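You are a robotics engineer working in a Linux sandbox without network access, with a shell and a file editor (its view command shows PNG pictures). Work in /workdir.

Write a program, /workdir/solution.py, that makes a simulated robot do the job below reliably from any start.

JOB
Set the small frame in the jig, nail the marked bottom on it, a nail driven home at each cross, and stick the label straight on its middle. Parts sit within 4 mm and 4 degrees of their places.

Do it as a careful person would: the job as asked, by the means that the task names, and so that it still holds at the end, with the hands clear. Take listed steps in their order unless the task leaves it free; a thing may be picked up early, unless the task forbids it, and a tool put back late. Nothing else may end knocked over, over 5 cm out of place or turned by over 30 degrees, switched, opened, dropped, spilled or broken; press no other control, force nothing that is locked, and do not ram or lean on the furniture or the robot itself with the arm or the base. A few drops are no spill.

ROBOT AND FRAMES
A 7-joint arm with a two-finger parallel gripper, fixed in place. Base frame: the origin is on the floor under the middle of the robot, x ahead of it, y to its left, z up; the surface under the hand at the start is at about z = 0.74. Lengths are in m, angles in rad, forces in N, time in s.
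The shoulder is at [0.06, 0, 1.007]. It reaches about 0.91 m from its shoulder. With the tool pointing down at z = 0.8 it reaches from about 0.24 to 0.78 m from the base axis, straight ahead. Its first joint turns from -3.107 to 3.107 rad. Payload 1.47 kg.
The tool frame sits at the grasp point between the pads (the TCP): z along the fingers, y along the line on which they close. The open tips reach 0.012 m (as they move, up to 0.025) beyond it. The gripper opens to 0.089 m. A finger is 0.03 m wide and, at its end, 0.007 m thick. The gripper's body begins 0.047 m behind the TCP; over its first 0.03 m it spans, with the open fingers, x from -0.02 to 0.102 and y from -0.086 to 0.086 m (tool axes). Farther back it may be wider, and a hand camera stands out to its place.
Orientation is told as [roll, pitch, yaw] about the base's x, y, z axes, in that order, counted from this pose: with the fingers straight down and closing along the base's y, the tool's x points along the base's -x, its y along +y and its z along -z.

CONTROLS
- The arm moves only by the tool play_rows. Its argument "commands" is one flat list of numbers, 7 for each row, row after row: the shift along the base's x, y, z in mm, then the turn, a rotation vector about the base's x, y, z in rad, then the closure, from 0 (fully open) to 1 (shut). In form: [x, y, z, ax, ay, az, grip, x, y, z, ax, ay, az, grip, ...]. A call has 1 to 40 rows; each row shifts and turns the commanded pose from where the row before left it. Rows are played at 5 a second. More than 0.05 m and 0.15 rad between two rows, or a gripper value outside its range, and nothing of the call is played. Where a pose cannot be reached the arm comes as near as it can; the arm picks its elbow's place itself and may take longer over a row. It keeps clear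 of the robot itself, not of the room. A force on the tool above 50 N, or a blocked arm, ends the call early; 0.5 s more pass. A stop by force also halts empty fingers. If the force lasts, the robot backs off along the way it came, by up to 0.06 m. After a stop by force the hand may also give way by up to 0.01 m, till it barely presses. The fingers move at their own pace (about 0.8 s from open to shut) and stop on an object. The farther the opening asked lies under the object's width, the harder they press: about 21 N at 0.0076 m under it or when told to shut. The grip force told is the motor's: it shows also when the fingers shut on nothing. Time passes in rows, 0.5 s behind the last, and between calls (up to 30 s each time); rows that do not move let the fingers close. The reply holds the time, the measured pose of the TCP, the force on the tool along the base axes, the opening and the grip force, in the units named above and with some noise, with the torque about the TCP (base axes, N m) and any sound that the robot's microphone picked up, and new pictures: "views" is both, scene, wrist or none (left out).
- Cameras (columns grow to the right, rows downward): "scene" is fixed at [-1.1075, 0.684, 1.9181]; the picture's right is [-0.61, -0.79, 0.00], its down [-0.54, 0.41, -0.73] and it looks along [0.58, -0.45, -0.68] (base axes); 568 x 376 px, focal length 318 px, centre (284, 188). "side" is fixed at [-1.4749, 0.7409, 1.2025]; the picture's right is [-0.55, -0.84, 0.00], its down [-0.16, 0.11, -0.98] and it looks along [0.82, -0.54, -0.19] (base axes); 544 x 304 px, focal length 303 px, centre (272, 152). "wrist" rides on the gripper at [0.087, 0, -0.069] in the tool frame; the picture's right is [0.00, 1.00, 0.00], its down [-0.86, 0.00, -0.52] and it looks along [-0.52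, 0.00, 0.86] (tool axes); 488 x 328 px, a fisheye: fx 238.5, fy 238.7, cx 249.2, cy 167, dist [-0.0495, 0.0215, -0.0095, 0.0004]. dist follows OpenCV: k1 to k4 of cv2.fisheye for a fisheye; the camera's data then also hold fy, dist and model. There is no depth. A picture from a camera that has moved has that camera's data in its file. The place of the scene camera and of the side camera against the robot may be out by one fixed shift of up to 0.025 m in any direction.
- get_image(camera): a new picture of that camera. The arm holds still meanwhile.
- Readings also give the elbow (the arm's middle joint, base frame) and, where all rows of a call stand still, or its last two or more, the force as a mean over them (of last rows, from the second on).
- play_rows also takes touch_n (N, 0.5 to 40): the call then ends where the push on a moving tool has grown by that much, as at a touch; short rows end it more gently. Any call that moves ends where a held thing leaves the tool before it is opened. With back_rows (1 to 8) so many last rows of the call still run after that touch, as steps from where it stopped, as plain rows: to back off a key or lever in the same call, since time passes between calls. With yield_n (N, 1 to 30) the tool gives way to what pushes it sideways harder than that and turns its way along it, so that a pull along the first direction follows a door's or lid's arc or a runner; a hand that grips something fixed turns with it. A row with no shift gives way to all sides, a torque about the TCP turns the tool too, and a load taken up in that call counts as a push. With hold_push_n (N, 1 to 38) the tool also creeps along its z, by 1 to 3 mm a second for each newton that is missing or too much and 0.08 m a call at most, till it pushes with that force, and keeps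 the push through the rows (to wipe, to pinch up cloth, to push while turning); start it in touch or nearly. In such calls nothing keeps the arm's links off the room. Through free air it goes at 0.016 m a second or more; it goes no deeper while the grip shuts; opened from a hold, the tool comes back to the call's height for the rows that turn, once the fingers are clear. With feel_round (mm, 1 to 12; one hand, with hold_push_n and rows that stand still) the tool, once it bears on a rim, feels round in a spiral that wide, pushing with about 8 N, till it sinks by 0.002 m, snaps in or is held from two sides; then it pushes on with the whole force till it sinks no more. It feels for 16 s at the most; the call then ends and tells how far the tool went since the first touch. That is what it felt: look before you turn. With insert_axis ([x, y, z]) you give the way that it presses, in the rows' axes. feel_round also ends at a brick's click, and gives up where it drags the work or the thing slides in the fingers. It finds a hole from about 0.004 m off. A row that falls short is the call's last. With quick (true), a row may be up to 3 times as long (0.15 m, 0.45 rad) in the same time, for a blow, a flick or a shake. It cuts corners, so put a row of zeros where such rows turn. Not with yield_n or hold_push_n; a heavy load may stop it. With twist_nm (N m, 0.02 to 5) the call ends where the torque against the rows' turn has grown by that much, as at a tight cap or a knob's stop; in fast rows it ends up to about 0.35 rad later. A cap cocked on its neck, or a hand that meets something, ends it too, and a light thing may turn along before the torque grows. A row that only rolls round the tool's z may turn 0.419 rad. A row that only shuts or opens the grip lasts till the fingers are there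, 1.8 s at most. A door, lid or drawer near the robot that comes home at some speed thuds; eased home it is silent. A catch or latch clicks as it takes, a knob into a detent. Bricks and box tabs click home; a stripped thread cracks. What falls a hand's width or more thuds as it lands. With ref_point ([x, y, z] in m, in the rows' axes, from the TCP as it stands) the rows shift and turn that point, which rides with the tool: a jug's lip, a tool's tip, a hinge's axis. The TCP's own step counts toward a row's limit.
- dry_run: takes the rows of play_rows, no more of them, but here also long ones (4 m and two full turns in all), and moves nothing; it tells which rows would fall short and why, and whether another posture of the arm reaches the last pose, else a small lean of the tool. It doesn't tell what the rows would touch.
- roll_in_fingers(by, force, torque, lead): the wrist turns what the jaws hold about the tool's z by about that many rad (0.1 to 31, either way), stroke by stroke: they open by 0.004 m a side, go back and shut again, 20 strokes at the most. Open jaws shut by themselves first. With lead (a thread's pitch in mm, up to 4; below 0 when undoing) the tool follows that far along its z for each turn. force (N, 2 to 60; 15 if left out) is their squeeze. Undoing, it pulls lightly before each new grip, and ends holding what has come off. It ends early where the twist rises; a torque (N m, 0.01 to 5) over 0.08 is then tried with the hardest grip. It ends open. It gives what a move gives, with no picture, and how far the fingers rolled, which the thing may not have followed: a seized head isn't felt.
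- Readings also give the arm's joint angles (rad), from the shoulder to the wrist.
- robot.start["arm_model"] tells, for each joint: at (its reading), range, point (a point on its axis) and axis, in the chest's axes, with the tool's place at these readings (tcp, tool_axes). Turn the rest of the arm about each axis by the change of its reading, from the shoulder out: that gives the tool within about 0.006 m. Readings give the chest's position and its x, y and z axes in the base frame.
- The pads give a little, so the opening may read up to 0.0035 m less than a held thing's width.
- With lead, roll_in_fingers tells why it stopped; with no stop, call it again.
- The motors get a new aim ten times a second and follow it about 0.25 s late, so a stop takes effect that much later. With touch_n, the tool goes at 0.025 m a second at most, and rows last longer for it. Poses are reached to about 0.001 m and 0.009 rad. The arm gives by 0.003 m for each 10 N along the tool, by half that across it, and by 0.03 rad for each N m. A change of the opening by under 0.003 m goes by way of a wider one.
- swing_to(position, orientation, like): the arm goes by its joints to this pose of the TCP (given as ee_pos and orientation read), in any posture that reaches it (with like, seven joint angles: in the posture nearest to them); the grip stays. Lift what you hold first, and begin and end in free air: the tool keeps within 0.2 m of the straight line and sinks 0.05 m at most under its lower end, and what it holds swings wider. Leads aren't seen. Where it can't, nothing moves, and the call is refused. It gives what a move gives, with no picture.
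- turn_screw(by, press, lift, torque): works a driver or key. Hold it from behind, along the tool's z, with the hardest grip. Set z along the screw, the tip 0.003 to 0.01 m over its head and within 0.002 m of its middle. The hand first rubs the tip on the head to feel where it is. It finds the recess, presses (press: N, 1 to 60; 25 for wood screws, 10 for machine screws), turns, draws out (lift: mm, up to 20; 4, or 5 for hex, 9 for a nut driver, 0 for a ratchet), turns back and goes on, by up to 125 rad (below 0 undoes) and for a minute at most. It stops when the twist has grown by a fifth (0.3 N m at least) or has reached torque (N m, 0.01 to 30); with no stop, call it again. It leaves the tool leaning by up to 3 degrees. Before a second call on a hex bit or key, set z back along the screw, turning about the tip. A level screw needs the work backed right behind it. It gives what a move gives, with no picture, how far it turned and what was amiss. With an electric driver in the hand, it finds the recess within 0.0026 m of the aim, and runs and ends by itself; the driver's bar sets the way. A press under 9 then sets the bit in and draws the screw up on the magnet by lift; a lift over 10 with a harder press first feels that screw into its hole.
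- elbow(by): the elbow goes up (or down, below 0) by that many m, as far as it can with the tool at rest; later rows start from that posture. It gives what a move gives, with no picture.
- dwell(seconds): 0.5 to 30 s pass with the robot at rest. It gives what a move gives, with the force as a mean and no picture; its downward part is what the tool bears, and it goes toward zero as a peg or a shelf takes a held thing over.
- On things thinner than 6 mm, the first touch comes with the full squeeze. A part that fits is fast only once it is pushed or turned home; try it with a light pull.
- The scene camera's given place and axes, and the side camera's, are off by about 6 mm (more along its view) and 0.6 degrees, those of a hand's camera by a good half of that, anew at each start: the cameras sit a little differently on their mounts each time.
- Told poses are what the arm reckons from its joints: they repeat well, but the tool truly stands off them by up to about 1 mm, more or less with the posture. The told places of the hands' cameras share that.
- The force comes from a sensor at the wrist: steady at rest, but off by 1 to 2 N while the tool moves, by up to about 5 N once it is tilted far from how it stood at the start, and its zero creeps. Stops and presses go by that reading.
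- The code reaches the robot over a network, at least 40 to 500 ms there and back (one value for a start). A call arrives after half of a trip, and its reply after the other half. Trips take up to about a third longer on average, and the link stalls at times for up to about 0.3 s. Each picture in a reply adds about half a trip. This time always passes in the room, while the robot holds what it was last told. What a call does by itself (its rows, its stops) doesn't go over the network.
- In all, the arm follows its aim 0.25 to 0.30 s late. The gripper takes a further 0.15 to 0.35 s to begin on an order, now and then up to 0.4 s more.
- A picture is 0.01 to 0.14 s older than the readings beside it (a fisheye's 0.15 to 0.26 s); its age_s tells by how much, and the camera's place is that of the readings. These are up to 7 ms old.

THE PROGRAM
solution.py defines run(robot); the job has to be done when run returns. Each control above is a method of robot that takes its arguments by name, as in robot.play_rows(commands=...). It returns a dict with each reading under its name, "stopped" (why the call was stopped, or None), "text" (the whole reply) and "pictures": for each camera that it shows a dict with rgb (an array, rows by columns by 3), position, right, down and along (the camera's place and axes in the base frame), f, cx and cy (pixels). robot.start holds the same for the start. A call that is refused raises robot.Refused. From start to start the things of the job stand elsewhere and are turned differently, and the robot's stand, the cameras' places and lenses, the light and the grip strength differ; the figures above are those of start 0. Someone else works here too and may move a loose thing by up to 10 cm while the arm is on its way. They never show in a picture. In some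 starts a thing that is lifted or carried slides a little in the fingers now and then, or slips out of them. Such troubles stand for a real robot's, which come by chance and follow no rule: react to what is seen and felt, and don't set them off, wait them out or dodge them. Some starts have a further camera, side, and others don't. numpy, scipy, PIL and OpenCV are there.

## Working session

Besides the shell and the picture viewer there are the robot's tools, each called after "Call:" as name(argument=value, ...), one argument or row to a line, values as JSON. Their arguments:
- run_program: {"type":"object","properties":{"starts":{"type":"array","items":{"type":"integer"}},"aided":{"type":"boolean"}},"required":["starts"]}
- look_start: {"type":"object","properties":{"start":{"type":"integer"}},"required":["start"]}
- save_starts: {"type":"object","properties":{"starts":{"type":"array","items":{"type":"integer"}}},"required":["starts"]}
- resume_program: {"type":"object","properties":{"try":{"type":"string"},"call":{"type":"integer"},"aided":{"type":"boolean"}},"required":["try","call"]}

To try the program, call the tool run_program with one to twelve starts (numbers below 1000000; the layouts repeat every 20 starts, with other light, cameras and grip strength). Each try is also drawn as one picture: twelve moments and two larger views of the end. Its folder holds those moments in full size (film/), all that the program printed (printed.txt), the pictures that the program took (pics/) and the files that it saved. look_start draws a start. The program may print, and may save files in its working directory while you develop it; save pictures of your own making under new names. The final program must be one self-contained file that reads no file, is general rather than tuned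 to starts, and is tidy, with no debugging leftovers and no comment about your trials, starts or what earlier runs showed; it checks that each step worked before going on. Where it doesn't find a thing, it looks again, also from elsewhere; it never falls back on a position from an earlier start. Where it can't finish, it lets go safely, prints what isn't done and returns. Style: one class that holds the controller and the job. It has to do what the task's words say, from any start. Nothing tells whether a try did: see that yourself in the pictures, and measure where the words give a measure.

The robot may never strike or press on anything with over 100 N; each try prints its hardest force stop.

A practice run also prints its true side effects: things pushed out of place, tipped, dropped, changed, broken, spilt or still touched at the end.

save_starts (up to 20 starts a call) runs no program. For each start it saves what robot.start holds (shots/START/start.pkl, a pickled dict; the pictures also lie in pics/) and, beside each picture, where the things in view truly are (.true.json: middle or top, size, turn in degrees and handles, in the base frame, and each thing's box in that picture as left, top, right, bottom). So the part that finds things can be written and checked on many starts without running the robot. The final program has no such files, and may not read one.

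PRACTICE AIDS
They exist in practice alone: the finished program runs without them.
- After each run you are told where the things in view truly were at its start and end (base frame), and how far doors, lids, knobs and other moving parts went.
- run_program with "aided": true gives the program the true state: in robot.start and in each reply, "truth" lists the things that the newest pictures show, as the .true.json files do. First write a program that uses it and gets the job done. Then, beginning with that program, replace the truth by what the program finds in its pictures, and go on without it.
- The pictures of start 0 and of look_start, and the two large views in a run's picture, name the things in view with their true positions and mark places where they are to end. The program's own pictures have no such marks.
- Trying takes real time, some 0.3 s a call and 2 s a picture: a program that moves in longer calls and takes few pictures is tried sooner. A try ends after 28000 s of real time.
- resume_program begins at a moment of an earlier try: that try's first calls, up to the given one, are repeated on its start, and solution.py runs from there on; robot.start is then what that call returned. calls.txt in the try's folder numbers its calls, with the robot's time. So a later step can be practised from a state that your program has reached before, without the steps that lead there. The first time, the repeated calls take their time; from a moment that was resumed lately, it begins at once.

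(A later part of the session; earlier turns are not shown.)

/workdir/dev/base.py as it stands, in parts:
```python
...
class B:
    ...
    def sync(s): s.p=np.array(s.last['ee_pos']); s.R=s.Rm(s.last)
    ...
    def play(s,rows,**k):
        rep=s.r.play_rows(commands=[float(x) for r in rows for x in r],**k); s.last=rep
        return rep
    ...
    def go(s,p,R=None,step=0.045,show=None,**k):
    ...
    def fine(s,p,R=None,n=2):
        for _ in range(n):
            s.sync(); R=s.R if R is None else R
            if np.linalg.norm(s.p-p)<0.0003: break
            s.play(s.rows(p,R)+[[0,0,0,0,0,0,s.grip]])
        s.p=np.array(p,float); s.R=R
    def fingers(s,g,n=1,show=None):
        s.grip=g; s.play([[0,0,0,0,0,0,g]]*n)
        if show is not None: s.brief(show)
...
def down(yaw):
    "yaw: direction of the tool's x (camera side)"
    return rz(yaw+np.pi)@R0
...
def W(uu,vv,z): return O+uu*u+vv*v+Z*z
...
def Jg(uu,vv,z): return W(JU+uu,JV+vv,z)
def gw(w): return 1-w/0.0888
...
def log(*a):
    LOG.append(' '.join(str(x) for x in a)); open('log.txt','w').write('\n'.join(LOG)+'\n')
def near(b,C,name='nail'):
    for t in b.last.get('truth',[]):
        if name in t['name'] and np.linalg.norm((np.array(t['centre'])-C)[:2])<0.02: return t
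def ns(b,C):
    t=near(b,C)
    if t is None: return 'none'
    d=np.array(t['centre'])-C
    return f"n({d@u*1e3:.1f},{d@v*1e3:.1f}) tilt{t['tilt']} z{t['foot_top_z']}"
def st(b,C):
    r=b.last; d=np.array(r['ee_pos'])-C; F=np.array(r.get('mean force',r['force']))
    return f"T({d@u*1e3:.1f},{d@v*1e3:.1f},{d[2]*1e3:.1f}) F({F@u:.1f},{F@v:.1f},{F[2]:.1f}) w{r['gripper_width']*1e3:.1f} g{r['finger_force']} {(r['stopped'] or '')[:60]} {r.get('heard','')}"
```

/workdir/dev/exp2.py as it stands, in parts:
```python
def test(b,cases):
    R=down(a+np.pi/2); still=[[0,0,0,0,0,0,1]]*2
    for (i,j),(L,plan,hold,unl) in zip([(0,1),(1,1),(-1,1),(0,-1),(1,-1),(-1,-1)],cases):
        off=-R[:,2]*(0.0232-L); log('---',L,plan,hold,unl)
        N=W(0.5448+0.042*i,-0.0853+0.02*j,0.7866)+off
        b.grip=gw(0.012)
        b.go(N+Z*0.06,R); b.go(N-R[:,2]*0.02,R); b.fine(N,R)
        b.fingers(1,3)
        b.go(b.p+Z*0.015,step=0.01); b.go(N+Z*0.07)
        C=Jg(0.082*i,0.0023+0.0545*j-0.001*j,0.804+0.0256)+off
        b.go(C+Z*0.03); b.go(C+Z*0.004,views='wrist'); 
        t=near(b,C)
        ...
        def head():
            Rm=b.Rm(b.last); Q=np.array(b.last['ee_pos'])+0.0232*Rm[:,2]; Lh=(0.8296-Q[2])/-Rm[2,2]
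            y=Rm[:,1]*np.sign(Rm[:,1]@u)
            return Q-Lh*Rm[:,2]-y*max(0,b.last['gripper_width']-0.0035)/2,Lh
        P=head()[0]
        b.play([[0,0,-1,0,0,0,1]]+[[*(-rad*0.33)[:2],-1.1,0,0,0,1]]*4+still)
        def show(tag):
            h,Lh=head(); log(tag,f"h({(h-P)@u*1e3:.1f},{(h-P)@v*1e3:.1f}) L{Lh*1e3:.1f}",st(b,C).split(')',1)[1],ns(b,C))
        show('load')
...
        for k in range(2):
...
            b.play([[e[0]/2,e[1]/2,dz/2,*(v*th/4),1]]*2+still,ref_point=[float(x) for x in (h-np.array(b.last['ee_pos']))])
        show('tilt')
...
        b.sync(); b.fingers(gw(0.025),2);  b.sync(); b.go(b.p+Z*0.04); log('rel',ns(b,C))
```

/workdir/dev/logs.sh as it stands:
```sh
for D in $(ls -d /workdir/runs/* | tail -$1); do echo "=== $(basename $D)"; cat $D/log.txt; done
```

```bash
cd /workdir; bash dev/logs.sh 1 | sed 's/ g1[0-9.]* */ /' | cut -c1-220
```

```text
=== 032_start260
--- 0.003 0.2 0.002 13
load h(-0.2,-0.4) L2.3  F(0.2,-0.4,5.4) w3.5 n(-0.4,-0.4) tilt4 z[0.804, 0.83]
tilt h(-1.0,0.4) L2.6  F(0.5,-0.7,5.2) w3.5 n(-1.1,0.3) tilt3 z[0.804, 0.83]
tilt h(-3.0,0.8) L2.9  F(0.8,0.1,6.1) w3.5 n(-1.1,0.3) tilt5 z[0.804, 0.83]
0 h(-2.4,-0.5) L3.2  F(0.7,0.3,6.2) w3.5 n(-1.8,-0.4) tilt6 z[0.804, 0.83]
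1 h(-2.8,-0.6) L3.3  F(0.9,-0.2,7.5) w3.5 n(-1.8,-0.4) tilt7 z[0.803, 0.83]
2 h(-3.1,0.5) L3.1  F(0.5,-0.9,8.9) w3.5 n(-1.8,-0.4) tilt6 z[0.803, 0.83]
3 h(-2.0,-0.2) L3.4  F(0.7,-0.5,10.0) w3.5 n(-1.1,0.3) tilt5 z[0.803, 0.83]
4 h(-2.8,1.3) L3.7  F(1.1,-0.6,11.0) w3.5 n(-1.8,1.0) tilt4 z[0.803, 0.83]
5 h(0.0,-0.9) L7.1  F(2.7,-0.6,8.6) w3.5 n(-1.1,-1.2) tilt8 z[0.803, 0.83]
6 h(-0.2,-0.4) L7.7  F(3.2,-0.8,8.6) w3.1 n(-1.8,-0.4) tilt8 z[0.803, 0.83]
7 h(-0.6,-0.6) L8.2  F(4.3,-0.7,9.0) w3.1 n(-1.8,-0.4) tilt8 z[0.803, 0.83]
8 h(-1.7,-0.6) L10.0  F(4.5,-1.1,8.1) w3.1 n(-3.2,-0.4) tilt10 z[0.803, 0.83]
9 h(-2.0,-0.0) L10.5  F(4.6,-1.1,8.7) w3.1 n(-3.2,-0.4) tilt9 z[0.803, 0.83]
rel n(-6.8,-9.6) tilt88 z[0.802, 0.808]
--- 0.003 0.28 0.001 13
load h(-0.4,0.7) L3.6  F(0.2,-0.8,5.6) w3.5 n(0.3,1.7) tilt2 z[0.804, 0.83]
tilt h(0.3,0.1) L4.0  F(0.7,0.2,4.9) w3.5 n(0.3,1.7) tilt4 z[0.804, 0.83]
tilt h(-0.6,0.8) L4.3  F(2.2,-1.0,6.9) w3.5 n(-0.4,2.4) tilt4 z[0.804, 0.83]
0 h(-0.7,0.7) L4.3  F(2.5,0.5,6.3) w3.5 n(-1.1,1.7) tilt4 z[0.804, 0.83]
1 h(-1.1,-0.2) L4.4  F(2.4,0.4,7.4) w3.5 n(-1.1,1.7) tilt5 z[0.804, 0.83]
2 h(-1.1,-0.2) L4.5  F(2.6,-0.7,9.1) w3.5 n(-1.1,1.7) tilt5 z[0.803, 0.83]
3 h(-1.3,-0.1) L4.5  F(2.7,-1.6,10.8) w3.5 n(-1.1,1.7) tilt5 z[0.803, 0.83]
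4 h(-1.3,0.1) L5.5  F(2.6,-1.1,10.7) w3.5 n(-1.1,1.7) tilt5 z[0.802, 0.829]
5 h(-1.4,-0.1) L5.7  F(2.8,-0.4,11.6) w3.5 n(-1.1,1.7) tilt5 z[0.802, 0.829]
6 h(-1.3,-0.0) L5.8  F(2.9,-0.2,11.5) w3.5 n(-1.1,1.7) tilt5 z[0.802, 0.829]
7 h(-1.3,-0.0) L6.0  F(2.9,-0.8,12.8) w3.5 n(-1.1,1.7) tilt5 z[0.802, 0.828]
8 h(-0.9,0.3) L6.7  F(3.0,-1.3,14.0) w3.5 n(-1.1,1.7) tilt5 z[0.802, 0.828]
rel n(-0.4,-1.9) tilt88 z[0.802, 0.808]
--- 0.003 0.15 0.003 13
load h(-0.4,-0.7) L2.7  F(-0.1,-0.3,5.4) w3.5 n(0.3,0.3) tilt2 z[0.804, 0.83]
tilt h(-2.5,0.5) L3.2  F(0.5,0.3,4.4) w3.5 n(-0.4,1.0) tilt5 z[0.804, 0.83]
tilt h(-3.4,0.8) L3.6  F(0.9,0.2,6.3) w3.5 n(-1.8,1.0) tilt7 z[0.804, 0.83]
0 h(-3.7,0.6) L3.7  F(0.9,1.0,7.1) w3.5 n(-1.8,1.0) tilt7 z[0.803, 0.83]
1 h(-3.6,0.4) L3.7  F(0.4,0.9,8.2) w3.5 n(-1.8,1.0) tilt7 z[0.803, 0.83]
2 h(-3.6,-0.5) L3.9  F(0.6,0.7,9.4) w3.5 n(-1.1,0.3) tilt7 z[0.803, 0.83]
3 h(-3.8,-0.6) L4.0  F(0.6,-0.1,10.7) w3.5 n(-1.1,0.3) tilt7 z[0.803, 0.83]
4 h(-3.9,-0.5) L4.0  F(0.6,-0.0,10.8) w3.5 n(-1.1,0.3) tilt7 z[0.803, 0.83]
5 h(-0.6,0.3) L7.1  F(2.1,-0.3,8.8) w3.1 n(-1.1,0.3) tilt4 z[0.804, 0.83]
6 h(-0.9,-0.6) L8.9  F(3.2,0.1,8.6) w3.1 n(-1.1,0.3) tilt5 z[0.804, 0.83]
7 h(-1.4,-0.2) L9.4  F(4.5,-0.5,9.2) w3.1 n(-1.1,0.3) tilt4 z[0.804, 0.83]
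8 h(-2.4,0.1) L9.9  F(5.2,-1.0,10.3) w3.1 n(-2.5,0.3) tilt3 z[0.804, 0.83]
rel n(2.4,-6.1) tilt88 z[0.802, 0.808]
--- 0.002 0.3 0.002 13
load h(-0.6,0.7) L2.4  F(-0.3,-0.5,5.8) w3.5 n(0.3,1.2) tilt2 z[0.804, 0.83]
tilt h(-1.5,-0.6) L2.9  F(0.2,-0.1,5.1) w3.5 n(-0.4,0.5) tilt5 z[0.804, 0.83]
tilt h(-2.2,0.2) L3.0  F(1.3,-1.0,6.7) w3.5 n(-1.1,1.2) tilt5 z[0.804, 0.83]
0 h(-2.3,0.1) L3.1  F(1.4,-0.6,8.0) w3.5 n(-1.1,1.2) tilt5 z[0.804, 0.83]
1 h(-2.5,0.3) L3.2  F(1.4,-1.2,9.4) w3.5 n(-1.1,1.2) tilt5 z[0.803, 0.83]
2 h(-2.5,0.3) L3.2  F(1.3,-1.1,9.6) w3.5 n(-1.1,1.2) tilt5 z[0.803, 0.83]
3 h(-2.1,0.2) L3.2  F(0.7,-0.3,10.6) w3.5 n(-1.1,1.2) tilt4 z[0.803, 0.83]
4 h(-2.0,0.3) L4.5  F(1.1,-0.2,10.5) w3.5 n(-2.5,1.2) tilt4 z[0.802, 0.829]
5 h(0.4,-1.5) L7.2  F(3.6,-0.7,8.4) w3.5 n(-1.1,-0.2) tilt13 z[0.803, 0.83]
6 h(-0.8,-1.0) L8.2  F(4.0,-1.0,8.1) w3.1 n(-2.5,-0.2) tilt13 z[0.803, 0.83]
7 h(-2.1,-0.6) L9.2  F(3.8,-0.8,7.8) w3.1 n(-4.6,0.5) tilt14 z[0.803, 0.83]
8 h(-2.2,-0.1) L10.4  F(3.8,-1.0,7.8) w3.1 n(-4.6,0.5) tilt15 z[0.803, 0.83]
rel none
--- 0.004 0.12 0.002 13
load h(0.4,-0.2) L4.4  F(0.1,-0.8,6.2) w3.1 n(0.3,-0.2) tilt3 z[0.804, 0.83]
tilt h(-1.6,0.2) L4.7  F(0.8,0.0,5.8) w3.5 n(-0.4,0.5) tilt4 z[0.804, 0.83]
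tilt h(-1.9,0.1) L4.8  F(1.7,0.3,6.2) w3.5 n(-1.1,-0.2) tilt5 z[0.804, 0.83]
0 h(-2.5,0.1) L4.9  F(2.4,-0.6,7.9) w3.5 n(-1.1,-0.2) tilt6 z[0.803, 0.83]
1 h(-2.6,0.1) L4.9  F(2.2,-0.6,7.9) w3.5 n(-1.1,-0.2) tilt6 z[0.803, 0.83]
2 h(-2.8,0.1) L5.1  F(1.8,0.0,9.3) w3.5 n(-1.1,-0.2) tilt6 z[0.803, 0.83]
3 h(-3.0,-0.1) L5.7  F(1.4,-0.3,9.7) w3.5 n(-1.8,0.5) tilt6 z[0.802, 0.829]
4 h(-2.8,-0.1) L5.9  F(0.7,-0.5,10.7) w3.5 n(-1.1,-0.2) tilt5 z[0.802, 0.829]
5 h(-0.7,-0.5) L8.3  F(2.7,-0.4,9.1) w3.1 n(-1.1,-0.2) tilt4 z[0.804, 0.83]
6 h(-0.6,-1.0) L9.6  F(3.7,-0.6,8.7) w3.1 n(-0.4,-0.9) tilt5 z[0.803, 0.83]
7 h(-1.2,-0.5) L9.8  F(4.9,-1.6,9.8) w3.1 n(-1.1,-0.2) tilt4 z[0.803, 0.83]
rel none
--- 0.002 0.2 0.002 13
lost
```

```bash
cd /workdir; python3 - <<'E'
s=open('dev/exp2.py').read()
s=s.replace("(L,th,bias,Fmax) in","(L,plan,hold,unl) in").replace("log('---',L,th,bias,Fmax)","log('---',L,plan,hold,unl)")
i=s.index("        P2=P-u*bias"); j=s.index("        b.sync(); b.fingers(gw(0.025)")
s=s[:i]+'''        P2=P-u*0.001; h,Lh=head(); th=np.arctan(0.00125/(Lh+0.0006))
        for k in range(2):
            h,Lh=head(); e=(P2-h)*1000-u*0.7; F=b.last['mean force'][2]; dz=-(6.5-F)/1.45-0.2
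            b.play([[e[0]/2,e[1]/2,dz/2,*(v*th/4),1]]*2+still,ref_point=[float(x) for x in (h-np.array(b.last['ee_pos']))])
        show('tilt')
        def step(Fz,Fu,n=1):
            h,Lh=head(); F=np.array(b.last['mean force']); dF=Fz-F[2]
            e=-u*(Fu-F@u)*1.0-rad*0.3*dF-Z*dF/1.45; r=0
            if F[2]<10: e+=v*((P2-h)@v)*700; r=np.clip(((P2-h)@u)/0.026*0.7,-0.05,0.05)
            else: e+=v*(F@v)*0.3
            pt=np.array([P[0],P[1],0.804])-np.array(b.last['ee_pos'])
            b.play([[*(e/n),*(v*r/n),1]]*n+still,ref_point=[float(x) for x in pt]); show((Fz,Fu))
        for Fz,Fu in plan: step(Fz,Fu,2)
        if hold: b.last=b.r.dwell(seconds=hold); show('hold')
        for Fz,Fu in unl: step(Fz,Fu,2)
'''+s[j:]
open('dev/exp2.py','w').write(s)
E
cat dev/base.py dev/exp2.py > solution.py; cat >> solution.py <<'E'
def run(robot):
    b=B(robot); b.brief=lambda *a:None; b.truth=lambda *a:None
    p=[(7.5,2.2),(9,3),(9.5,3.2),(13,3.5),(16,4),(19,4.5)]
    test(b,[(0.0035,p,3,[]),(0.0035,p[:-1],5,[]),(0.0035,p+[(22,5)],3,[]),(0.003,p,3,[(12,3)]),(0.004,p,3,[(12,3),(6,1.5)]),(0.004,p[:4],0,[])])
E
```

```text
(no output)
```

Call:
resume_program(
  try="026_start260",
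  call=48,
  aided=true,
)

```text
start 260: the program ran to its end; ended at 275 s after 138 calls; force stops 0; side effects: none; picture: runs/033_start260/film.png
truly, at the start (base frame, m): small frame middle [0.034, 0.636, 0.763], turned -62.0 degrees; marked bottom middle [0.154, 0.748, 0.788], turned -45.0 degrees; paper label middle [0.655, 0.373, 0.816], turned -27.0 degrees; peen hammer middle [0.436, 0.17, 0.788], turned -45.0 degrees
truly, at the end (base frame, m): small frame middle [0.324, 0.495, 0.775], turned -45.0 degrees; marked bottom middle [0.323, 0.493, 0.801], turned -44.0 degrees; wire nail middle [0.285, 0.361, 0.741], turned -46.0 degrees; wire nail middle [0.301, 0.625, 0.753], turned 131.0 degrees; wire nail middle [0.392, 0.587, 0.741], turned 60.0 degrees; wire nail middle [0.4, 0.478, 0.805], turned -43.0 degrees; paper label middle [0.655, 0.373, 0.816], turned -27.0 degrees; peen hammer middle [0.436, 0.17, 0.788], turned -45.0 degrees; leaflet middle [0.48, 0.782, 0.873], turned -48.0 degrees
```

```bash
cd /workdir; bash dev/logs.sh 1 | sed 's/ g1[0-9.]* */ /' | cut -c1-120
```

```text
=== 033_start260
--- 0.0035 [(7.5, 2.2), (9, 3), (9.5, 3.2), (13, 3.5), (16, 4), (19, 4.5)] 3 []
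load h(-0.4,0.4) L3.6  F(0.5,-0.4,5.2) w3.5 n(-0.4,-0.4) tilt3 z[0.804, 0.83]
tilt h(-0.1,0.7) L4.3  F(2.8,-0.8,7.0) w3.5 n(-0.4,-0.4) tilt4 z[0.804, 0.83]
(7.5, 2.2) h(-0.3,0.0) L4.1  F(2.4,0.6,6.5) w3.5 n(-0.4,-0.4) tilt5 z[0.804, 0.83]
(9, 3) h(-1.9,-0.1) L4.6  F(2.5,-0.4,9.0) w3.5 n(-1.8,-0.4) tilt5 z[0.804, 0.83]
(9.5, 3.2) h(-1.1,-0.1) L4.5  F(2.7,0.1,8.9) w3.5 n(-1.8,-0.4) tilt5 z[0.803, 0.83]
(13, 3.5) h(-1.4,-0.6) L6.1  F(3.2,-1.1,11.2) w3.5 n(-2.5,-1.2) tilt7 z[0.802, 0.829]
(16, 4) h(0.3,-4.5) L13.9  F(3.0,-1.7,7.6) w3.1 n(-2.5,-4.0) tilt23 z[0.803, 0.829]
(19, 4.5) h(-1.6,-6.3) L22.8  F(1.0,-3.2,6.1) w3.1 n(-4.6,-3.3) tilt42 z[0.802, 0.825]
hold h(-1.6,-6.3) L22.8  F(1.0,-3.1,6.1) w3.1 n(-4.6,-3.3) tilt42 z[0.802, 0.825]
rel none
--- 0.0035 [(7.5, 2.2), (9, 3), (9.5, 3.2), (13, 3.5), (16, 4)] 5 []
load h(-0.1,-0.6) L3.9  F(0.3,-0.8,5.8) w3.1 n(0.3,1.7) tilt3 z[0.804, 0.83]
tilt h(-0.5,0.5) L4.8  F(1.7,-0.1,6.3) w3.5 n(-1.1,1.7) tilt8 z[0.803, 0.83]
(7.5, 2.2) h(-1.8,0.4) L4.8  F(2.3,0.0,6.9) w3.5 n(-1.8,2.4) tilt7 z[0.804, 0.83]
(9, 3) h(-1.2,0.1) L4.8  F(2.5,0.4,7.9) w3.5 n(-1.8,2.4) tilt8 z[0.803, 0.83]
(9.5, 3.2) h(-1.3,0.1) L4.9  F(2.8,-0.3,9.5) w3.5 n(-2.5,1.7) tilt8 z[0.803, 0.83]
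(13, 3.5) h(-1.0,-2.0) L9.5  F(2.1,-1.1,8.0) w3.1 n(-3.2,1.0) tilt16 z[0.803, 0.83]
(16, 4) h(-0.8,-3.3) L15.4  F(2.2,-1.4,8.3) w3.1 n(-3.2,-0.4) tilt19 z[0.803, 0.829]
hold h(-0.7,-3.5) L15.9  F(2.0,-1.5,7.9) w3.1 n(-3.2,-0.4) tilt21 z[0.803, 0.829]
rel none
--- 0.0035 [(7.5, 2.2), (9, 3), (9.5, 3.2), (13, 3.5), (16, 4), (19, 4.5), (22, 5)] 3 []
load h(0.6,-0.1) L3.5  F(0.2,-0.8,6.7) w3.5 n(1.0,-0.4) tilt4 z[0.804, 0.83]
tilt h(0.7,0.3) L3.9  F(2.5,-0.7,6.6) w3.5 n(0.3,0.3) tilt5 z[0.804, 0.83]
(7.5, 2.2) h(-0.5,0.2) L4.0  F(2.0,-0.6,6.4) w3.5 n(-0.4,-0.4) tilt4 z[0.804, 0.83]
(9, 3) h(-1.2,-0.2) L4.2  F(2.6,-0.5,8.6) w3.5 n(-0.4,-0.4) tilt4 z[0.804, 0.83]
(9.5, 3.2) h(-2.2,0.1) L4.0  F(3.0,-0.9,9.8) w3.5 n(-1.8,-0.4) tilt4 z[0.803, 0.83]
(13, 3.5) h(1.1,-1.8) L8.5  F(3.5,-0.5,9.5) w3.1 n(-1.1,-1.2) tilt13 z[0.803, 0.83]
(16, 4) h(-0.5,-2.8) L13.2  F(3.2,-1.2,7.7) w3.1 n(-2.5,-2.6) tilt17 z[0.803, 0.83]
(19, 4.5) h(-0.4,-4.4) L21.4  F(2.3,-3.2,8.6) w3.1 n(-2.5,-4.0) tilt25 z[0.803, 0.828]
(22, 5) h(-1.2,-4.7) L22.9  F(5.1,-7.1,18.5) w3.1 n(-4.0,-4.0) tilt27 z[0.803, 0.828]
hold h(-1.2,-4.7) L22.9  F(4.8,-6.5,18.3) w3.1 n(-4.0,-4.0) tilt27 z[0.803, 0.828]
rel none
--- 0.003 [(7.5, 2.2), (9, 3), (9.5, 3.2), (13, 3.5), (16, 4), (19, 4.5)] 3 [(12, 3)]
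load h(0.7,0.8) L5.4  F(0.2,-0.2,6.3) w3.5 n(0.3,-0.2) tilt4 z[0.804, 0.83]
tilt h(-0.5,0.3) L5.7  F(2.1,-0.3,6.2) w3.5 n(-1.1,-0.2) tilt5 z[0.804, 0.83]
(7.5, 2.2) h(-0.8,-0.1) L5.9  F(2.4,0.1,7.4) w3.5 n(-1.1,-0.2) tilt6 z[0.804, 0.83]
(9, 3) h(-1.6,-0.2) L6.0  F(2.6,0.1,8.9) w3.5 n(-1.1,-0.2) tilt5 z[0.804, 0.83]
(9.5, 3.2) h(-1.6,-0.3) L6.1  F(2.9,-0.1,9.0) w3.5 n(-2.5,-0.2) tilt5 z[0.803, 0.83]
(13, 3.5) h(-0.7,-1.5) L10.6  F(2.4,-0.7,8.3) w3.1 n(-2.5,-1.6) tilt13 z[0.803, 0.83]
(16, 4) h(-0.7,-3.6) L15.6  F(3.3,-2.3,9.7) w3.1 n(-3.2,-2.3) tilt18 z[0.803, 0.829]
(19, 4.5) h(-1.1,-4.7) L22.4  F(1.9,-3.7,8.7) w3.1 n(-3.2,-3.8) tilt25 z[0.803, 0.828]
hold h(-1.3,-4.5) L22.5  F(1.6,-3.5,8.5) w3.1 n(-3.2,-3.8) tilt26 z[0.803, 0.828]
(12, 3) h(-1.4,-3.3) L23.1  F(2.9,-6.5,12.2) w3.1 n(-3.9,-3.1) tilt26 z[0.803, 0.829]
rel none
--- 0.004 [(7.5, 2.2), (9, 3), (9.5, 3.2), (13, 3.5), (16, 4), (19, 4.5)] 3 [(12, 3), (6, 1.5)]
load h(-0.3,-0.1) L4.0  F(-0.1,-0.9,6.4) w3.1 n(-0.4,0.5) tilt2 z[0.804, 0.83]
tilt h(-0.4,-0.2) L4.7  F(2.3,0.2,6.0) w3.5 n(-1.8,0.5) tilt5 z[0.804, 0.83]
(7.5, 2.2) h(-0.6,-0.2) L4.8  F(2.3,-0.4,8.0) w3.5 n(-1.8,0.5) tilt5 z[0.803, 0.83]
(9, 3) h(-1.4,-0.0) L4.7  F(2.6,-0.8,8.3) w3.5 n(-1.8,0.5) tilt4 z[0.804, 0.83]
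(9.5, 3.2) h(-1.3,0.2) L4.8  F(2.5,-1.2,10.0) w3.5 n(-1.8,0.5) tilt4 z[0.803, 0.83]
(13, 3.5) h(-1.8,-0.0) L6.6  F(2.9,-0.9,10.7) w3.5 n(-3.2,0.5) tilt5 z[0.802, 0.829]
(16, 4) h(-0.8,-3.3) L12.5  F(3.8,-0.9,8.6) w3.1 n(-3.9,-1.6) tilt16 z[0.803, 0.83]
(19, 4.5) h(-0.7,-5.6) L20.8  F(2.0,-2.9,7.4) w3.1 n(-3.9,-3.1) tilt26 z[0.803, 0.828]
hold h(-0.8,-5.5) L20.9  F(1.7,-2.4,6.8) w3.1 n(-3.9,-3.1) tilt26 z[0.803, 0.828]
(12, 3) h(-1.2,-4.2) L22.9  F(2.9,-5.8,11.7) w3.1 n(-4.6,-2.3) tilt27 z[0.803, 0.828]
(6, 1.5) h(-1.2,-4.2) L22.9  F(0.1,-0.8,2.7) w3.1 n(-4.6,-2.3) tilt27 z[0.803, 0.828]
rel none
--- 0.004 [(7.5, 2.2), (9, 3), (9.5, 3.2), (13, 3.5)] 0 []
load h(0.4,0.6) L6.4  F(-0.1,-1.0,5.8) w3.1 n(-0.4,0.5) tilt4 z[0.804, 0.83]
tilt h(0.1,0.4) L7.1  F(2.5,-0.5,6.2) w3.5 n(-0.4,0.5) tilt4 z[0.804, 0.83]
(7.5, 2.2) h(-1.0,-0.4) L7.2  F(2.2,-0.1,7.2) w3.1 n(-1.1,-0.2) tilt5 z[0.803, 0.83]
(9, 3) h(-1.5,-0.9) L7.6  F(2.8,-0.6,8.6) w3.1 n(-1.1,-0.2) tilt6 z[0.803, 0.83]
(9.5, 3.2) h(-1.2,-0.7) L8.4  F(2.6,-0.6,8.5) w3.1 n(-1.1,-0.2) tilt6 z[0.803, 0.83]
(13, 3.5) h(-0.7,-1.0) L11.3  F(3.3,-0.7,8.4) w3.1 n(-1.1,-0.2) tilt8 z[0.802, 0.829]
rel none
```

```bash
cd /workdir; cat > dev/exp3.py <<'E'

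def test(b,cases):
    R=down(a+np.pi/2); still=[[0,0,0,0,0,0,1]]*2
    for (i,j),(L,steps) in zip([(0,1),(1,1),(-1,1),(0,-1),(1,-1),(-1,-1)],cases):
        off=-R[:,2]*(0.0232-L); log('---',L,steps)
        N=W(0.5448+0.042*i,-0.0853+0.02*j,0.7866)+off
        b.grip=gw(0.012)
        b.go(N+Z*0.06,R); b.go(N-R[:,2]*0.02,R); b.fine(N,R)
        b.fingers(1,3)
        b.go(b.p+Z*0.015,step=0.01); b.go(N+Z*0.07)
        C=Jg(0.082*i,0.0023+0.0545*j-0.001*j,0.804+0.0256)+off
        b.go(C+Z*0.03); b.go(C+Z*0.004,views='wrist'); 
        t=near(b,C)
        if t is None: log('lost'); continue
        gap=t['foot_top_z'][0]-0.804; C=C+Z*(b.last['ee_pos'][2]-C[2]-gap)
        b.fine(C+Z*0.001); rad=np.array([C[0]-0.06,C[1],0]); rad/=np.linalg.norm(rad)
        def show(tag): log(tag,'L%.1f'%((0.8296+0.0232-b.last['ee_pos'][2])*1e3),st(b,C),ns(b,C))
        b.play([[0,0,-1,0,0,0,1]]+[[*(-rad*0.45)[:2],-1.6,0,0,0,1]]*4+still); show('load')
        for rows in steps:
            b.play([[0,0,-x,0,0,0,1] for x in rows]+still,quick=max(np.abs(rows))>50); show(rows)
            t=near(b,C)
            if t is None or t['foot_top_z'][0]<0.8025: break
        b.sync(); b.fingers(gw(0.014),2);  b.sync(); b.go(b.p+Z*0.04); log('rel',ns(b,C))
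E
cat dev/base.py dev/exp3.py > solution.py; cat >> solution.py <<'E'
def run(robot):
    b=B(robot); b.brief=lambda *a:None; b.truth=lambda *a:None
    test(b,[(0.012,[[1]*9]),(0.012,[[3]*3]),(0.012,[[9]]),(0.004,[[17]]),(0.004,[[3]]*6),(0.004,[[6]]*3)])
E
```

```text
(no output)
```

Call:
resume_program(
  try="026_start260",
  call=48,
  aided=true,
)

```text
start 260: the program ran to its end; ended at 203 s after 94 calls; force stops 0; side effects: none; picture: runs/034_start260/film.png
truly, at the start (base frame, m): small frame middle [0.034, 0.636, 0.763], turned -62.0 degrees; marked bottom middle [0.154, 0.748, 0.788], turned -45.0 degrees; paper label middle [0.655, 0.373, 0.816], turned -27.0 degrees; peen hammer middle [0.436, 0.17, 0.788], turned -45.0 degrees
truly, at the end (base frame, m): small frame middle [0.324, 0.495, 0.775], turned -45.0 degrees; marked bottom middle [0.325, 0.494, 0.801], turned -45.0 degrees; wire nail middle [0.239, 0.524, 0.805], turned -57.0 degrees; wire nail middle [0.297, 0.468, 0.805], turned -4.0 degrees; wire nail middle [0.297, 0.582, 0.805], turned 131.0 degrees; wire nail middle [0.357, 0.521, 0.805], turned -29.0 degrees; wire nail middle [0.412, 0.466, 0.805], turned -48.0 degrees; paper label middle [0.655, 0.373, 0.816], turned -27.0 degrees; peen hammer middle [0.436, 0.17, 0.788], turned -45.0 degrees; leaflet middle [0.48, 0.782, 0.873], turned -48.0 degrees
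```

```bash
cd /workdir; bash dev/logs.sh 1 | sed 's/ g1[0-9.]* */ /' | cut -c1-140
```

```text
=== 034_start260
--- 0.012 [[1, 1, 1, 1, 1, 1, 1, 1, 1]]
load L12.3 T(0.4,-0.2,-0.1) F(-0.3,0.1,7.4) w3.1 n(0.3,0.3) tilt3 z[0.804, 0.83]
[1, 1, 1, 1, 1, 1, 1, 1, 1] L20.2 T(-0.2,0.8,-8.0) F(-0.3,-0.3,8.4) w3.1 n(0.3,0.3) tilt2 z[0.804, 0.83]
rel n(4.6,-12.5) tilt88 z[0.802, 0.808]
--- 0.012 [[3, 3, 3]]
load L12.4 T(-0.3,0.5,-0.8) F(0.1,-0.3,7.5) w3.1 n(0.3,0.3) tilt3 z[0.804, 0.83]
[3, 3, 3] L21.0 T(0.2,0.7,-9.4) F(0.0,-0.5,8.3) w2.7 n(1.0,1.0) tilt4 z[0.804, 0.83]
rel n(0.3,-12.5) tilt88 z[0.803, 0.808]
--- 0.012 [[9]]
load L12.2 T(-0.1,-0.4,-0.6) F(0.6,0.2,7.1) w3.1 n(0.3,0.3) tilt2 z[0.804, 0.83]
[9] L19.8 T(0.4,0.2,-8.2) F(0.6,-0.0,8.6) w3.1 n(1.0,1.0) tilt1 z[0.804, 0.83]
rel n(1.0,-11.8) tilt88 z[0.802, 0.808]
--- 0.004 [[17]]
load L6.2 T(-0.5,0.2,-0.4) F(0.0,-0.2,8.7) w3.1 n(0.3,1.2) tilt1 z[0.804, 0.83]
[17] L23.7 T(-0.5,0.6,-17.9) F(-0.1,0.4,8.3) w2.7 n(0.3,1.2) tilt1 z[0.804, 0.83]
rel n(-0.4,14.6) tilt88 z[0.803, 0.808]
--- 0.004 [[3], [3], [3], [3], [3], [3]]
load L4.2 T(-0.0,0.8,-0.8) F(-0.3,-0.4,8.4) w3.5 n(1.0,0.5) tilt2 z[0.804, 0.83]
[3] L6.7 T(0.1,0.8,-3.3) F(-0.4,-0.1,8.7) w3.1 n(1.0,0.5) tilt2 z[0.804, 0.83]
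[3] L9.8 T(-0.1,1.2,-6.4) F(0.1,-0.2,8.6) w3.1 n(1.0,0.5) tilt2 z[0.804, 0.83]
[3] L13.0 T(0.5,0.8,-9.6) F(-0.1,-0.3,8.8) w3.1 n(1.0,0.5) tilt2 z[0.804, 0.83]
[3] L16.3 T(0.3,0.5,-12.9) F(0.6,-0.3,8.6) w3.1 n(1.0,0.5) tilt3 z[0.804, 0.83]
[3] L19.3 T(0.7,1.0,-15.9) F(0.6,-0.1,8.4) w3.1 n(1.0,0.5) tilt2 z[0.804, 0.83]
[3] L22.0 T(0.4,0.6,-18.6) F(0.4,-0.4,8.6) w2.7 n(1.0,0.5) tilt3 z[0.804, 0.83]
rel none
--- 0.004 [[6], [6], [6]]
load L4.2 T(0.4,1.3,-1.0) F(0.0,-0.3,8.0) w3.1 n(0.3,1.2) tilt2 z[0.804, 0.83]
[6] L9.4 T(0.2,0.7,-6.2) F(0.2,-0.3,8.4) w3.1 n(0.3,1.2) tilt2 z[0.804, 0.83]
[6] L15.1 T(0.0,1.5,-11.9) F(-0.3,0.3,8.4) w3.1 n(0.3,1.2) tilt2 z[0.804, 0.83]
[6] L21.0 T(-0.4,1.5,-17.8) F(-0.1,0.3,8.4) w2.7 n(0.3,1.2) tilt1 z[0.804, 0.83]
rel n(1.0,13.2) tilt88 z[0.802, 0.808]
```

```bash
cd /workdir; ls; ls runs | tail -5; cat dev/base.py; cat dev/logs.sh
```

```text
dev
pics
runs
shots
solution.py
start0
030_start260
031_start260
032_start260
033_start260
034_start260
import numpy as np, cv2, pickle
from scipy.spatial.transform import Rotation as Rot
np.set_printoptions(precision=4,suppress=True,linewidth=160)
R0=np.diag([-1.,1,-1])
def rz(a): return Rot.from_euler('z',a).as_matrix()
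def ry(a): return Rot.from_euler('y',a).as_matrix()
def rx(a): return Rot.from_euler('x',a).as_matrix()
class Arm:
    def __init__(s,start):
        m=start['arm_model']; s.at=np.array(m['at']); s.rng=np.array(m['range'])
        s.pt=np.array(m['point'])+[0,0,1.007]; s.ax=np.array(m['axis']); s.ax/=np.linalg.norm(s.ax,axis=1)[:,None]
        s.tcp=np.array(m['tcp'])+[0,0,1.007]; s.Rt=np.array(m['tool_axes']).T
    def fk(s,q):
        R=np.eye(3); t=np.zeros(3); pts=[];axs=[]
        for i in range(7):
            pts.append(R@s.pt[i]+t); axs.append(R@s.ax[i])
            Ri=Rot.from_rotvec(s.ax[i]*(q[i]-s.at[i])).as_matrix()
            t=t+R@(s.pt[i]-Ri@s.pt[i]); R=R@Ri
        return R@s.tcp+t,R@s.Rt,np.array(pts),np.array(axs)
    def ik(s,p,R,q0,qp=None,it=60,w=None):
        q=np.array(q0,float)
        for k in range(it):
            pp,RR,pts,axs=s.fk(q)
            e=np.r_[p-pp,0.3*Rot.from_matrix(R@RR.T).as_rotvec()]
            J=np.vstack([np.cross(axs,pp-pts).T,0.3*axs.T])
            Ji=J.T@np.linalg.inv(J@J.T+1e-4*np.eye(6))
            dq=Ji@e
            if qp is not None and k<it-10: dq+=0.3*(np.eye(7)-Ji@J)@((qp-q)*(1 if w is None else w))
            n=np.abs(dq).max(); dq*=min(1,0.3/max(n,1e-9))
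            q=np.clip(q+dq,s.rng[:,0],s.rng[:,1])
        return q,np.linalg.norm(e)
class B:
    def __init__(s,robot,start0=None):
        s.r=robot; s.last=robot.start; s.grip=0.0
        if 'ee_pos' not in s.last: s.last=robot.dwell(seconds=0.5)
        s.sync(); s.n=0
        if 'arm_model' in robot.start: s.arm=Arm(robot.start)
    def sync(s): s.p=np.array(s.last['ee_pos']); s.R=s.Rm(s.last)
    def Rm(s,rep): return Rot.from_euler('xyz',rep['orientation']).as_matrix()@R0
    def rows(s,p,R,step=0.045,ang=0.14,grip=None,p0=None,Rs=None):
        p0=s.p if p0 is None else p0; Rs=s.R if Rs is None else Rs
        d=np.array(p)-p0; rv=Rot.from_matrix(R@Rs.T).as_rotvec()
        n=max(1,int(np.ceil(max(np.linalg.norm(d)/step,np.linalg.norm(rv)/ang))))
        return [[*(d/n*1000),*(rv/n),s.grip if grip is None else grip]]*n
    def play(s,rows,**k):
        rep=s.r.play_rows(commands=[float(x) for r in rows for x in r],**k); s.last=rep
        return rep
    def brief(s,tag=''):
        r=s.last; d=np.array(r['ee_pos'])-O; Fo=np.array(r.get('mean force',r['force'])); M=np.array(r['moment'])
        extra={k:v for k,v in r.items() if k not in('time_s','ee_pos','orientation','force','moment','gripper_width','finger_force','joint angles','stopped','text','truth','pictures','elbow','chest position','chest axes','mean force','arm_model','stops so far') and not k.startswith(('joints allow','stopped in'))}
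        print(f"{tag} t{r['time_s']} J({(d@u-JU)*1e3:.1f},{(d@v-JV)*1e3:.1f},{d[2]*1e3:.1f}) F({Fo@u:.1f},{Fo@v:.1f},{Fo[2]:.1f}) M({M@u:.2f},{M@v:.2f},{M[2]:.2f}) w{r['gripper_width']*1e3:.1f} g{r['finger_force']}",(r['stopped'] or '')[:70],extra or '')
    def go(s,p,R=None,step=0.045,show=None,**k):
        R=s.R if R is None else R
        rows=s.rows(p,R,step)
        while len(rows)>40:
            s.play(rows[:40]); rows=rows[40:]
        rep=s.play(rows,**k)
        s.p=np.array(p,float); s.R=R
        if rep['stopped'] or np.linalg.norm(s.p-rep['ee_pos'])>0.01: s.sync(); s.brief(f'STOP {show}')
        elif show is not None: s.brief(show)
        return rep
    def fine(s,p,R=None,n=2):
        for _ in range(n):
            s.sync(); R=s.R if R is None else R
            if np.linalg.norm(s.p-p)<0.0003: break
            s.play(s.rows(p,R)+[[0,0,0,0,0,0,s.grip]])
        s.p=np.array(p,float); s.R=R
    def fingers(s,g,n=1,show=None):
        s.grip=g; s.play([[0,0,0,0,0,0,g]]*n)
        if show is not None: s.brief(show)
    def swing(s,p,R,like):
        s.last=s.r.swing_to(position=[float(x) for x in p],orientation=[float(x) for x in Rot.from_matrix(R@R0.T).as_euler('xyz')],like=[float(x) for x in like]); s.p=np.array(p,float); s.R=R
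    def natural(s,p,R):
        az=np.arctan2(p[1],p[0]-0.06); x=R[:,0]
        q7=(az-np.arctan2(x[1],x[0])+np.pi)%(2*np.pi)-np.pi
        q0=np.array([az,0.2,0,1.7,0,1.2,q7]); q,e=s.arm.ik(np.array(p),R,q0,q0,w=np.array([1,0,1,0,0,0,0]))
        return q
    def pic(s,name,cam='wrist'):
        rep=s.r.get_image(camera=cam); rep=dict(rep); rep['state']={k:v for k,v in s.last.items() if k!='pictures'}
        pickle.dump(rep,open(f'{name}.pkl','wb'))
        return rep
    def truth(s,name=None):
        for t in s.last.get('truth',[]):
            if name is None or name in t['name']:
                d=np.array(t['centre'])-O
                print(f"      {t['name']} J({(d@u-JU)*1e3:.1f},{(d@v-JV)*1e3:.1f},{d[2]*1e3:.0f}) yaw {t['yaw']} tilt {t['tilt']} z {t['foot_top_z']} size {t['size']}",{k:x for k,x in t.items() if k not in('name','centre','yaw','tilt','foot_top_z','size')} or '')
def side(yaw,tilt,up=1):
    z=np.array([np.cos(yaw)*np.cos(tilt),np.sin(yaw)*np.cos(tilt),-np.sin(tilt)]); x=up*np.array([-np.sin(yaw),np.cos(yaw),0]); return np.array([x,np.cross(z,x),z]).T
def down(yaw):
    "yaw: direction of the tool's x (camera side)"
    return rz(yaw+np.pi)@R0
Z=np.array([0,0,1.])
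a=np.radians(-45); u=rz(a)[:,0]; v=rz(a)[:,1]; O=np.array([0.154,0.748,0])
def W(uu,vv,z): return O+uu*u+vv*v+Z*z
JU,JV=0.2995,-0.0603
def Jg(uu,vv,z): return W(JU+uu,JV+vv,z)
def gw(w): return 1-w/0.0888
def rot(ax,ang): return Rot.from_rotvec(np.array(ax)*ang).as_matrix()
def nail(b):
    for t in b.last.get('truth',[]):
        d=np.array(t['centre'])-O
        if 'nail' in t['name'] and abs(t['centre'][2]-0.774)>0.002: print(f"        nail J({(d@u-JU)*1e3:.1f},{(d@v-JV)*1e3:.1f},{d[2]*1e3:.0f}) tilt {t['tilt']} z {t['foot_top_z']}")

def things(b,names,near=None):
    for t in b.last.get('truth',[]):
        d=np.array(t['centre'])-O
        if any(n in t['name'] for n in names) and (near is None or np.linalg.norm((np.array(t['centre'])-near)[:2])<0.035): print(f"        {t['name']} J({(d@u-JU)*1e3:.1f},{(d@v-JV)*1e3:.1f},{d[2]*1e3:.0f}) yaw {t['yaw']} tilt {t['tilt']} z {t['foot_top_z']}")
def nz(b,C):
    for t in b.last.get('truth',[]):
        if 'nail' in t['name'] and np.linalg.norm((np.array(t['centre'])-C)[:2])<0.035: return t['foot_top_z'][0]
    return 1
LOG=[]
def log(*a):
    LOG.append(' '.join(str(x) for x in a)); open('log.txt','w').write('\n'.join(LOG)+'\n')
def near(b,C,name='nail'):
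    for t in b.last.get('truth',[]):
        if name in t['name'] and np.linalg.norm((np.array(t['centre'])-C)[:2])<0.02: return t
def ns(b,C):
    t=near(b,C)
    if t is None: return 'none'
    d=np.array(t['centre'])-C
    return f"n({d@u*1e3:.1f},{d@v*1e3:.1f}) tilt{t['tilt']} z{t['foot_top_z']}"
def st(b,C):
    r=b.last; d=np.array(r['ee_pos'])-C; F=np.array(r.get('mean force',r['force']))
    return f"T({d@u*1e3:.1f},{d@v*1e3:.1f},{d[2]*1e3:.1f}) F({F@u:.1f},{F@v:.1f},{F[2]:.1f}) w{r['gripper_width']*1e3:.1f} g{r['finger_force']} {(r['stopped'] or '')[:60]} {r.get('heard','')}"
for D in $(ls -d /workdir/runs/* | tail -$1); do echo "=== $(basename $D)"; cat $D/log.txt; done
```

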